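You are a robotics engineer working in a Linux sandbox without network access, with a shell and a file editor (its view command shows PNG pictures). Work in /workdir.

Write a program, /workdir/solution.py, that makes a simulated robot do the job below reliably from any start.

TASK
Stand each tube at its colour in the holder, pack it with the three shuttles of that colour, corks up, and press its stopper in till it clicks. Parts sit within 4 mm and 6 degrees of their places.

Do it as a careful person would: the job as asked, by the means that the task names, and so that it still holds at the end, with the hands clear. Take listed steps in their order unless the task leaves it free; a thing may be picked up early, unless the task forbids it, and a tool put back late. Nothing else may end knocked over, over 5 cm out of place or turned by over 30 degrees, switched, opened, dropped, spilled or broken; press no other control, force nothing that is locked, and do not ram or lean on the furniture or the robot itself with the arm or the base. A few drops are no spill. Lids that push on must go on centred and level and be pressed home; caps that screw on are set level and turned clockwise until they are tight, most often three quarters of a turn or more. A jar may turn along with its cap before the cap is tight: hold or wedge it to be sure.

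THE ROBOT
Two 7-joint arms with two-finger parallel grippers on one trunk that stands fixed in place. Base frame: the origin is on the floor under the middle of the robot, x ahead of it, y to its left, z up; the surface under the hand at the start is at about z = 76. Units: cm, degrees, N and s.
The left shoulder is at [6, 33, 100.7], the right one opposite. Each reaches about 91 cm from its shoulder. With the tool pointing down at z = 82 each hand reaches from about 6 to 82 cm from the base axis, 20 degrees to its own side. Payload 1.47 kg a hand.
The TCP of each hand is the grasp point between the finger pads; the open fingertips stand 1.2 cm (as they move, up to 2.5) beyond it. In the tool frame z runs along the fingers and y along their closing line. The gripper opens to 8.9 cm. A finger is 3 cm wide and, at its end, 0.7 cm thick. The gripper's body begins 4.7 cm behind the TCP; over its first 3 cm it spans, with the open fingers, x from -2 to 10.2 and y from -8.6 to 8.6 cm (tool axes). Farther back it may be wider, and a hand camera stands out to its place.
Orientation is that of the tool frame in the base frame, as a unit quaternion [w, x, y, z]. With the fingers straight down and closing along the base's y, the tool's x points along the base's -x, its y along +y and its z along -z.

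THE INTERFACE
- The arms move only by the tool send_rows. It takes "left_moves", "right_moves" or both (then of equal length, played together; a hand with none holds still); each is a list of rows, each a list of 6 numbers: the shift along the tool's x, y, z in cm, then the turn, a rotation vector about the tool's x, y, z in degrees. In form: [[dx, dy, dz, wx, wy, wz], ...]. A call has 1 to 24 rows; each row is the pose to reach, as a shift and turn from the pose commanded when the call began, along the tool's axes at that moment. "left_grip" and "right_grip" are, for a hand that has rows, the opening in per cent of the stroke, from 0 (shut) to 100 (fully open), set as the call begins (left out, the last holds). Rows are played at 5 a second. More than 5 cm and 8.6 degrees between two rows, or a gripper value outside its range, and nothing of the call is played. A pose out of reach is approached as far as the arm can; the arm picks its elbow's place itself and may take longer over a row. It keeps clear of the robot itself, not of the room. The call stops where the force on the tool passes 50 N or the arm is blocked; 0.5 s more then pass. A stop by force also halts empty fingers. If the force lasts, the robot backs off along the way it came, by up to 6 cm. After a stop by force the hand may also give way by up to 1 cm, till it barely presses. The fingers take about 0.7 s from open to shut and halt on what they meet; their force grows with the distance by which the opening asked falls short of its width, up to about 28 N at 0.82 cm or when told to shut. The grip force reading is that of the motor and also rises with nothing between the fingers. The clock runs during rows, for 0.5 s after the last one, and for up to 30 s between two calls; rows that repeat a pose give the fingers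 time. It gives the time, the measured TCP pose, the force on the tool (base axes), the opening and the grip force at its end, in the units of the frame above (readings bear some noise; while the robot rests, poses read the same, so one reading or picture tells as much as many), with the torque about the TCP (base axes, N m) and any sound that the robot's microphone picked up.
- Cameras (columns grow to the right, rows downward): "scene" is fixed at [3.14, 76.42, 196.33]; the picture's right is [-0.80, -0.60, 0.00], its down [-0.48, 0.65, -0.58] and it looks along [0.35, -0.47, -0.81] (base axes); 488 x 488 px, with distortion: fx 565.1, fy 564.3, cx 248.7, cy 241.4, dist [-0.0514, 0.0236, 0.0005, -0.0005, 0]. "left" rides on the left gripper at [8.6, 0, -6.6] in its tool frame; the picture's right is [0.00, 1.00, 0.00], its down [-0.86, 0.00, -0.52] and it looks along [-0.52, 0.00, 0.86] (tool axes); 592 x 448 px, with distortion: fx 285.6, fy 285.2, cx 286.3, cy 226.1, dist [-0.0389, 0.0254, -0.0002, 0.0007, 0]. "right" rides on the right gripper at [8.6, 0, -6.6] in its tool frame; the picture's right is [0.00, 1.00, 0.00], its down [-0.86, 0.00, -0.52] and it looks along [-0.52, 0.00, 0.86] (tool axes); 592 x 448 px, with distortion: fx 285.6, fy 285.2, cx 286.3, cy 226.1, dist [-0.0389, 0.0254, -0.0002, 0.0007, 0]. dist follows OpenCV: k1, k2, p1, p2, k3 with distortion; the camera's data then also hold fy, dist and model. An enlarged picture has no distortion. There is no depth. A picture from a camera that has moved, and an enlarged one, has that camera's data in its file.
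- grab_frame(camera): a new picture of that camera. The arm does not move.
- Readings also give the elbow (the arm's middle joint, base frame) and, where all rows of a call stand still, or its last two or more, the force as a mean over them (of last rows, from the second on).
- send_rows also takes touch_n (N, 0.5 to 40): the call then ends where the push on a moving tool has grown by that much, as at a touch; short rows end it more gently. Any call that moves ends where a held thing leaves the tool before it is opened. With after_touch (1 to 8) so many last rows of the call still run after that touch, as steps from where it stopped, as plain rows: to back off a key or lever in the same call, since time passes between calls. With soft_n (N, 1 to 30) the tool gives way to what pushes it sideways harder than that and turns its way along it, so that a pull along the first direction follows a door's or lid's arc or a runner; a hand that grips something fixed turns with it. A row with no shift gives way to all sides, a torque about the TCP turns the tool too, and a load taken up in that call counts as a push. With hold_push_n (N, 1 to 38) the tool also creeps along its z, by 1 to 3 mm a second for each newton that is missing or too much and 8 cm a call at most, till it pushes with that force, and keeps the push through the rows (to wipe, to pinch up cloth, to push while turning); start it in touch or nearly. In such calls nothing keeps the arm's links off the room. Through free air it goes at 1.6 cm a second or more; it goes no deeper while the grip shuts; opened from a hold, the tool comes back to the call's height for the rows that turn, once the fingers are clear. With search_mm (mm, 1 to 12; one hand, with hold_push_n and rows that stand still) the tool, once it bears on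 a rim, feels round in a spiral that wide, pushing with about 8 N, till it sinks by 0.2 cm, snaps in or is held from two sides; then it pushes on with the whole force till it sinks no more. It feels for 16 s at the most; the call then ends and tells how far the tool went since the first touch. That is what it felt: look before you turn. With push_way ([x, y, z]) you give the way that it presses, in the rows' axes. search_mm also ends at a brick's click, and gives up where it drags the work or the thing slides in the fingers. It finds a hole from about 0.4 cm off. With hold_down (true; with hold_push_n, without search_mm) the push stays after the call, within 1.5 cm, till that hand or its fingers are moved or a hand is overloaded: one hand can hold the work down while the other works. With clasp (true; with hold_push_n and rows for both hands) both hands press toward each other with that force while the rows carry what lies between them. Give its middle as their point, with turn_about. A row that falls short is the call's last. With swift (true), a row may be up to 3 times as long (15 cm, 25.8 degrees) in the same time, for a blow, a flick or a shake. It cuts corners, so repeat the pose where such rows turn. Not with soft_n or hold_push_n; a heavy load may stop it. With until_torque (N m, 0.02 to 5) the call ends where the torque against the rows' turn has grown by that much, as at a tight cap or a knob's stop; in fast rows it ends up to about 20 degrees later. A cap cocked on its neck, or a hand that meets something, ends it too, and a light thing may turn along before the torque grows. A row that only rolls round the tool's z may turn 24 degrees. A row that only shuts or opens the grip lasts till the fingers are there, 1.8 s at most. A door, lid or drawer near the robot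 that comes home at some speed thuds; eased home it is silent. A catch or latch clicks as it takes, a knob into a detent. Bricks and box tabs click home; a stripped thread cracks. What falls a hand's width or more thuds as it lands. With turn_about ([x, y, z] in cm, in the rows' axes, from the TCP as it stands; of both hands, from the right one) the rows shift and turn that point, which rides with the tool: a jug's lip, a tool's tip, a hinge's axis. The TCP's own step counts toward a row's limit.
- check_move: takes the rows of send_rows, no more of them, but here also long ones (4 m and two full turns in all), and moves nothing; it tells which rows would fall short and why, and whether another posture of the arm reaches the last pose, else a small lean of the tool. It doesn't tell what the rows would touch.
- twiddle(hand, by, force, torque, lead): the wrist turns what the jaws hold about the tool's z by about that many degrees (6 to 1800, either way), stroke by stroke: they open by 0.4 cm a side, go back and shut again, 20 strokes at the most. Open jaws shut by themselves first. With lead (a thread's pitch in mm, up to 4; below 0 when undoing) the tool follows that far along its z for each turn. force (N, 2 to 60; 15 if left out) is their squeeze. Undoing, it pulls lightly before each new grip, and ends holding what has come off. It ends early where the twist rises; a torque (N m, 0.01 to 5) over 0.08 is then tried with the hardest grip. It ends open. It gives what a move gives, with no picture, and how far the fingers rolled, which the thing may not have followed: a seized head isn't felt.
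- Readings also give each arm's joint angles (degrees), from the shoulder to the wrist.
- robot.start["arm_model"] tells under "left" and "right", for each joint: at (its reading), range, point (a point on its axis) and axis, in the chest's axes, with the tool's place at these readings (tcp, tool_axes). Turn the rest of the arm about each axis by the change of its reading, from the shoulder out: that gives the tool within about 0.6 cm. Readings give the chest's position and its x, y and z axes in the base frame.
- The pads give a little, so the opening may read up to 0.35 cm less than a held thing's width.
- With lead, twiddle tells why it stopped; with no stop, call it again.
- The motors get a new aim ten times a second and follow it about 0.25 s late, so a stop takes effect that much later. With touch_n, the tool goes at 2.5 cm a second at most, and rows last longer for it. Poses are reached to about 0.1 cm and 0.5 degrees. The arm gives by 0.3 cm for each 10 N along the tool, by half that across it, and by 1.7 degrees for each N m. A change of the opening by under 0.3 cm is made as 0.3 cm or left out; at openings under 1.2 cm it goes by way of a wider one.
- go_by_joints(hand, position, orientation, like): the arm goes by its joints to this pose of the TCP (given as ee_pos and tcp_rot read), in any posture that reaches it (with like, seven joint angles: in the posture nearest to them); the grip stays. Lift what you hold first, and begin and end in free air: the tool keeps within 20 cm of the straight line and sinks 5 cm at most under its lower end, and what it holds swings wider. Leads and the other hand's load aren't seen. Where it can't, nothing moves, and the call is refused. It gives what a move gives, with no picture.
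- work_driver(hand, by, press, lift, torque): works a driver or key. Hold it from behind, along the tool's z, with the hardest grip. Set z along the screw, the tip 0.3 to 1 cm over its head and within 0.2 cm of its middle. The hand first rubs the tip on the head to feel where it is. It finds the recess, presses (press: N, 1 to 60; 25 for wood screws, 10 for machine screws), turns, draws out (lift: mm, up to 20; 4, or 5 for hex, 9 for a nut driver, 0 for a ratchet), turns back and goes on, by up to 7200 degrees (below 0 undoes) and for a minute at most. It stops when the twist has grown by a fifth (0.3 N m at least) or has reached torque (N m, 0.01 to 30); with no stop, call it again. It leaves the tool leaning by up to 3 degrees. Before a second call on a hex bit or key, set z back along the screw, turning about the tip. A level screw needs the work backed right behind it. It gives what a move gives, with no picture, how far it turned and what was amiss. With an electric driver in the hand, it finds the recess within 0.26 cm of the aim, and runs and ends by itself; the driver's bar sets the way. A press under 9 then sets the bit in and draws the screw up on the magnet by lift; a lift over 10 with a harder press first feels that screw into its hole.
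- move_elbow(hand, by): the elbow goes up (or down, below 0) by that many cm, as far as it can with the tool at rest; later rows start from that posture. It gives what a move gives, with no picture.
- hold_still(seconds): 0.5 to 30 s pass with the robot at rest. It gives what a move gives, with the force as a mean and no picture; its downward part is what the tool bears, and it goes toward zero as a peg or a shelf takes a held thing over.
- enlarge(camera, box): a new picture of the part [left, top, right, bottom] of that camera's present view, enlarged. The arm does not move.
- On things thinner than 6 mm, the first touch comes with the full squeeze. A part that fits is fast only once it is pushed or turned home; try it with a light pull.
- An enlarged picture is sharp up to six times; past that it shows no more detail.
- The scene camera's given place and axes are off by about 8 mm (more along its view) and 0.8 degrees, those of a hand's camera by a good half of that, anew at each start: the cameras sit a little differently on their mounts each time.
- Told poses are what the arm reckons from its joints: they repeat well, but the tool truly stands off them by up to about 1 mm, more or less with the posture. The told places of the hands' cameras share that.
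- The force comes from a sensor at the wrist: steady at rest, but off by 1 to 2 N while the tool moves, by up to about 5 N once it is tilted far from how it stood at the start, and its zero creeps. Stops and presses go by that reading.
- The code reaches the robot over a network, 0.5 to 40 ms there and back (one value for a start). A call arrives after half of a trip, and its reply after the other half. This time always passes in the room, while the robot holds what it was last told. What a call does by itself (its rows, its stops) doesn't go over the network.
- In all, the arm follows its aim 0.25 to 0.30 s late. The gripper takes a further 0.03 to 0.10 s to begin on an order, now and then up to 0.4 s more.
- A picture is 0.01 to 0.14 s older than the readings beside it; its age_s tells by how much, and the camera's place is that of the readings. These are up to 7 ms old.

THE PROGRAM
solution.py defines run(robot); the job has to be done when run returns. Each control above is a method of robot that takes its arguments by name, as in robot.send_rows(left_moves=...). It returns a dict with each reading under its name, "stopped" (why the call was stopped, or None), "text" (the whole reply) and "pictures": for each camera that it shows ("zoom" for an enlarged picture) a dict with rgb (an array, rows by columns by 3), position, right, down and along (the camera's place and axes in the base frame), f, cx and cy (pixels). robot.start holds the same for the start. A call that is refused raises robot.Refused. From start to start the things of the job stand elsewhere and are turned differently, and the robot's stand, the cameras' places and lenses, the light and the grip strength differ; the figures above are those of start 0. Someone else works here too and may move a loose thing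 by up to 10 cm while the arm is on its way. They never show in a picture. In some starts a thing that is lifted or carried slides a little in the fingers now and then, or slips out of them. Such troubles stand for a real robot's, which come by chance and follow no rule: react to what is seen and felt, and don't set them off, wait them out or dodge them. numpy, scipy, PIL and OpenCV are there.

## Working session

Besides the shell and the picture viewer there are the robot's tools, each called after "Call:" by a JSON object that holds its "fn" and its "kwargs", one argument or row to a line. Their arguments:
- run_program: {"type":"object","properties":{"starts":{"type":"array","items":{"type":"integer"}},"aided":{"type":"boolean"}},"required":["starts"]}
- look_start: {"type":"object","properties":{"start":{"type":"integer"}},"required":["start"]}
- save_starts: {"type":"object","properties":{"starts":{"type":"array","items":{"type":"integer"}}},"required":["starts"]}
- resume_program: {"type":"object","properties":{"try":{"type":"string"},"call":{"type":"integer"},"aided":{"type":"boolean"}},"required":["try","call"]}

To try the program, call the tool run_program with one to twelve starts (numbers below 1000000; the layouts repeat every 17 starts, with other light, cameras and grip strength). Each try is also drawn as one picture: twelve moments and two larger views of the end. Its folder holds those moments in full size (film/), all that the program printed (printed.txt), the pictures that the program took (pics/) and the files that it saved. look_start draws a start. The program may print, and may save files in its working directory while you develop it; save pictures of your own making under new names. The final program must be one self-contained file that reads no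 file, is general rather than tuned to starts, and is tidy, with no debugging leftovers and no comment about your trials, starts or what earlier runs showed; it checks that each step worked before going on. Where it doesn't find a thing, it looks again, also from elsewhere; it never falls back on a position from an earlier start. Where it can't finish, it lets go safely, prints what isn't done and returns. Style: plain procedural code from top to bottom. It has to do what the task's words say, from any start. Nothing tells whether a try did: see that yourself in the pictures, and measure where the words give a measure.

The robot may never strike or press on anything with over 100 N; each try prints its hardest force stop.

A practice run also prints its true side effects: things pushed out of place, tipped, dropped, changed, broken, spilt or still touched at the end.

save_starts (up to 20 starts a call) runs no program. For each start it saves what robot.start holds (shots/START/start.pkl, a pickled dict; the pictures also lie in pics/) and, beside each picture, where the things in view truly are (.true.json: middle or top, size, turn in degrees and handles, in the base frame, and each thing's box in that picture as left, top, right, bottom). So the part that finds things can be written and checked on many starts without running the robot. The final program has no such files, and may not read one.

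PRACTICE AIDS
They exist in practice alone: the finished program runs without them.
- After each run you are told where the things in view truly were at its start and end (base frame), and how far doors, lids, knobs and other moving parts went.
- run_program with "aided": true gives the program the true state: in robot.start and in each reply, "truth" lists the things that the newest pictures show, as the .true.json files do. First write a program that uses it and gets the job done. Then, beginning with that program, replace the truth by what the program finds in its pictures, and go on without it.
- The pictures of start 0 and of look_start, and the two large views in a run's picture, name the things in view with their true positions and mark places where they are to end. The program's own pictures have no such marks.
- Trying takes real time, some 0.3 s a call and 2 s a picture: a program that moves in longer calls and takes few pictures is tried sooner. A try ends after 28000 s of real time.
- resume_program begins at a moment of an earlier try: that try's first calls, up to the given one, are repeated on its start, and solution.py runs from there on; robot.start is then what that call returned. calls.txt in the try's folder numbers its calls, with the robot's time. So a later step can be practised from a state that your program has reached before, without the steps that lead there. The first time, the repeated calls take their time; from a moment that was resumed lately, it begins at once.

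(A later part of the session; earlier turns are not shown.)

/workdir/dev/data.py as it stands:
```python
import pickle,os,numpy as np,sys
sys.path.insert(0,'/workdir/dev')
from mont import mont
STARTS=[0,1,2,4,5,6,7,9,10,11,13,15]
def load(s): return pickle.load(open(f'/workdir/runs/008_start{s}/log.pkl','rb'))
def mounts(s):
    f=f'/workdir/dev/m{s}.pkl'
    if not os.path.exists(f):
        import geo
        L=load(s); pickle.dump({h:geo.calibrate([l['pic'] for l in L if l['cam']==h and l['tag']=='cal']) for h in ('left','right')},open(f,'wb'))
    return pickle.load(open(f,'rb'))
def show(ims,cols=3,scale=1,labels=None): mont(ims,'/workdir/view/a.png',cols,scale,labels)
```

View /workdir/view/a.png

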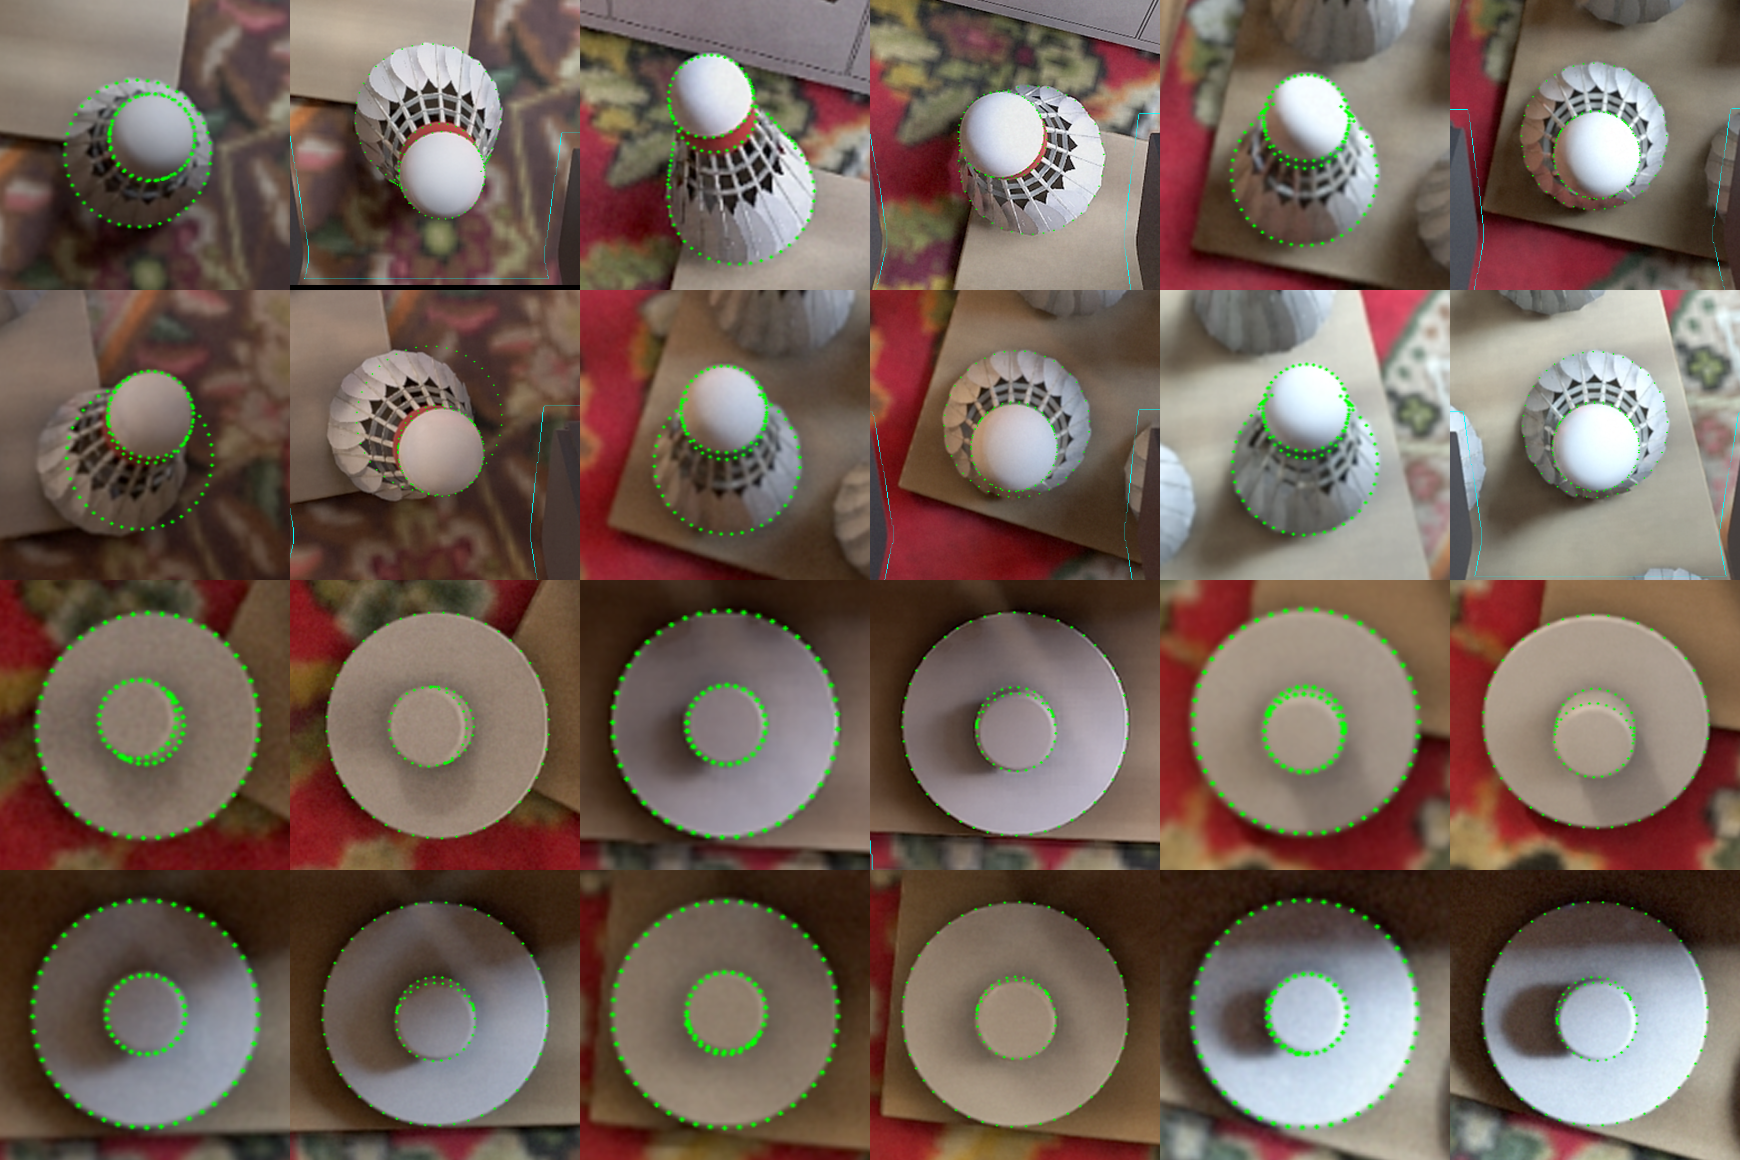

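```bash
cd /workdir/dev
grep -n "down t" ../runs/006_start3/printed.txt | tail -12 | cut -c1-150; grep -n "^\[" ../runs/006_start3/printed.txt | grep -v "\[\]" | tail -5| cut -c1-200; python3 - <<'E'
import json,numpy as np,pickle
for s in range(17):
    T=json.load(open(f'/workdir/shots/{s}/pics/000_scene.true.json'))
    if isinstance(T,dict): T=T.get('things',T)
    if s==0: print(sorted({t['name'] for t in T}))
    c=[t for t in T if 'leaf' in t['name'] or 'card' in t['name']]; h=[t for t in T if 'holder' in t['name']]
    sh=np.array([t['centre'] for t in T if 'band' in t['name']])
    print(s,[(t['centre'],t['size'],t['yaw']) for t in c],[(t['centre'][:2],t['yaw']) for t in h],sh.min(0)[:2],sh.max(0)[:2])
d=pickle.load(open('/workdir/shots/0/start.pkl','rb')); print(d['arm_model']['left']['range'],d['arm_model']['right']['range']); print(d['pictures'].keys())
E
```

```text
178:down t 281.1 [74.67  3.02 94.12] psi -23.94 th 24.63 F [-0.2, 0.7, 3.1] op 0.0 23.1 q [8.8, 42.9, 22.3, 71.2, -20.7, 44.4, 10.1]
181:down t 282.2 [74.81  2.96 94.08] psi -23.53 th 25.59 F [-0.4, 0.7, 6.6] op 0.0 22.0 q [8.6, 42.8, 22.2, 72.0, -20.6, 42.9, 10.7]
197:down t 301.4 [65.26  3.68 96.45] psi -26.38 th 25.01 F [-0.2, 0.6, 0.4] op 2.4 27.9 q [4.7, 22.6, 24.7, 99.2, -15.4, 35.7, 9.8]
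200:down t 302.5 [65.18  3.72 96.34] psi -26.43 th 25.17 F [-0.2, 0.8, 0.2] op 2.4 27.5 q [4.6, 22.5, 24.7, 99.6, -15.4, 35.4, 9.8]
203:down t 303.7 [65.3   3.72 96.1 ] psi -26.18 th 24.80 F [-0.3, 0.6, 0.1] op 2.4 27.9 q [4.9, 23.0, 24.4, 99.2, -15.7, 35.7, 10.2]
206:down t 304.9 [65.14  3.71 96.01] psi -26.18 th 24.80 F [0.0, 0.6, 0.2] op 2.4 28.1 q [4.9, 22.8, 24.4, 99.5, -15.7, 35.4, 10.4]
209:down t 306.0 [65.19  3.72 95.87] psi -26.15 th 25.34 F [-0.9, 0.9, 3.2] op 2.4 28.2 q [4.9, 22.7, 24.2, 100.1, -16.0, 34.3, 10.5]
212:down t 307.2 [65.26  3.67 95.86] psi -26.70 th 25.10 F [-1.4, 1.3, 7.4] op 2.4 28.0 q [4.9, 23.0, 24.4, 99.7, -16.0, 34.7, 9.9]
215:down t 308.3 [65.27  3.62 95.84] psi -26.17 th 25.37 F [-1.6, 1.4, 12.6] op 2.4 28.2 q [5.1, 23.0, 24.2, 99.8, -16.1, 34.4, 10.6]
218:down t 309.5 [65.31  3.65 95.73] psi -26.13 th 25.67 F [-2.1, 2.6, 18.9] op 2.4 28.0 q [4.8, 23.0, 24.3, 100.2, -15.8, 33.8, 10.4]
221:down t 310.6 [65.33  3.59 95.64] psi -26.63 th 25.37 F [-2.8, 1.6, 25.8] op 2.4 27.6 q [5.0, 23.3, 24.2, 99.9, -16.1, 34.0, 10.1]
224:down t 311.8 [65.34  3.6  95.62] psi -26.19 th 25.61 F [-2.5, 1.6, 33.6] op 2.4 27.9 q [5.1, 23.2, 24.0, 100.1, -16.1, 33.6, 10.6]
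142:[60.40291342 30.69987682 80.99969686]
150:[74.70267234  2.99883304 95.75      ]
189:[58.80284582 21.199364   80.99969686]
196:[65.20261345  3.69870652 96.51      ]
219:['heard: snap']
['blue-band shuttle', 'green-band shuttle', 'red-band shuttle', 'short blue tube', 'short green tube', 'short red tube', 'tube holder', 'white tube stopper']
0 [] [([54.4, 13.9], 166.0)] [ 46.  -30.1] [ 67.4 -11.7]
1 [] [([59.1, 1.7], 168.0)] [ 53.1 -37.5] [ 74.4 -13.1]
2 [] [([65.9, -0.8], 85.0)] [ 60.2 -39.5] [ 79.8 -21.7]
3 [] [([65.2, 3.8], 175.0)] [ 55.6 -40.6] [ 76.3 -22.7]
4 [] [([52.8, 1.4], 163.0)] [ 46.1 -41.6] [ 68.5 -20. ]
5 [] [([53.1, 3.0], -6.0)] [ 49.3 -42.1] [ 67.3 -20.6]
6 [] [([54.9, -1.5], 3.0)] [ 50.8 -43.8] [ 67.9 -25.1]
7 [] [([57.8, -5.7], -44.0)] [ 55.2 -43. ] [ 74.  -26.1]
8 [] [([57.1, 11.3], 6.0)] [ 51.6 -27.5] [72.8 -1.2]
9 [] [([63.3, 15.2], -151.0)] [ 56.5 -27. ] [79.2 -1.8]
10 [] [([65.6, 0.3], -174.0)] [ 55.3 -41.1] [ 79.4 -18.5]
11 [] [([58.5, 5.2], 145.0)] [ 47.6 -33.3] [ 65.8 -12.6]
12 [] [([60.7, 9.5], -8.0)] [ 50.4 -27.1] [71.6 -6. ]
13 [] [([58.4, 12.9], -153.0)] [ 53.4 -27. ] [73.2 -7.3]
14 [] [([56.5, 9.8], 122.0)] [ 51.2 -32.7] [ 71.4 -11.5]
15 [] [([65.5, 1.1], 35.0)] [ 55.9 -41.9] [ 80.1 -17.9]
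16 [] [([62.3, 2.6], 171.0)] [ 56.5 -42.4] [ 80.  -19.9]
[[-175.0, 175.0], [-116.0, 118.0], [-175.0, 175.0], [-3.0, 181.0], [-175.0, 175.0], [-95.0, 178.0], [-175.0, 175.0]] [[-175.0, 175.0], [-116.0, 118.0], [-175.0, 175.0], [-3.0, 181.0], [-175.0, 175.0], [-95.0, 178.0], [-175.0, 175.0]]
dict_keys(['scene', 'right', 'left'])
```

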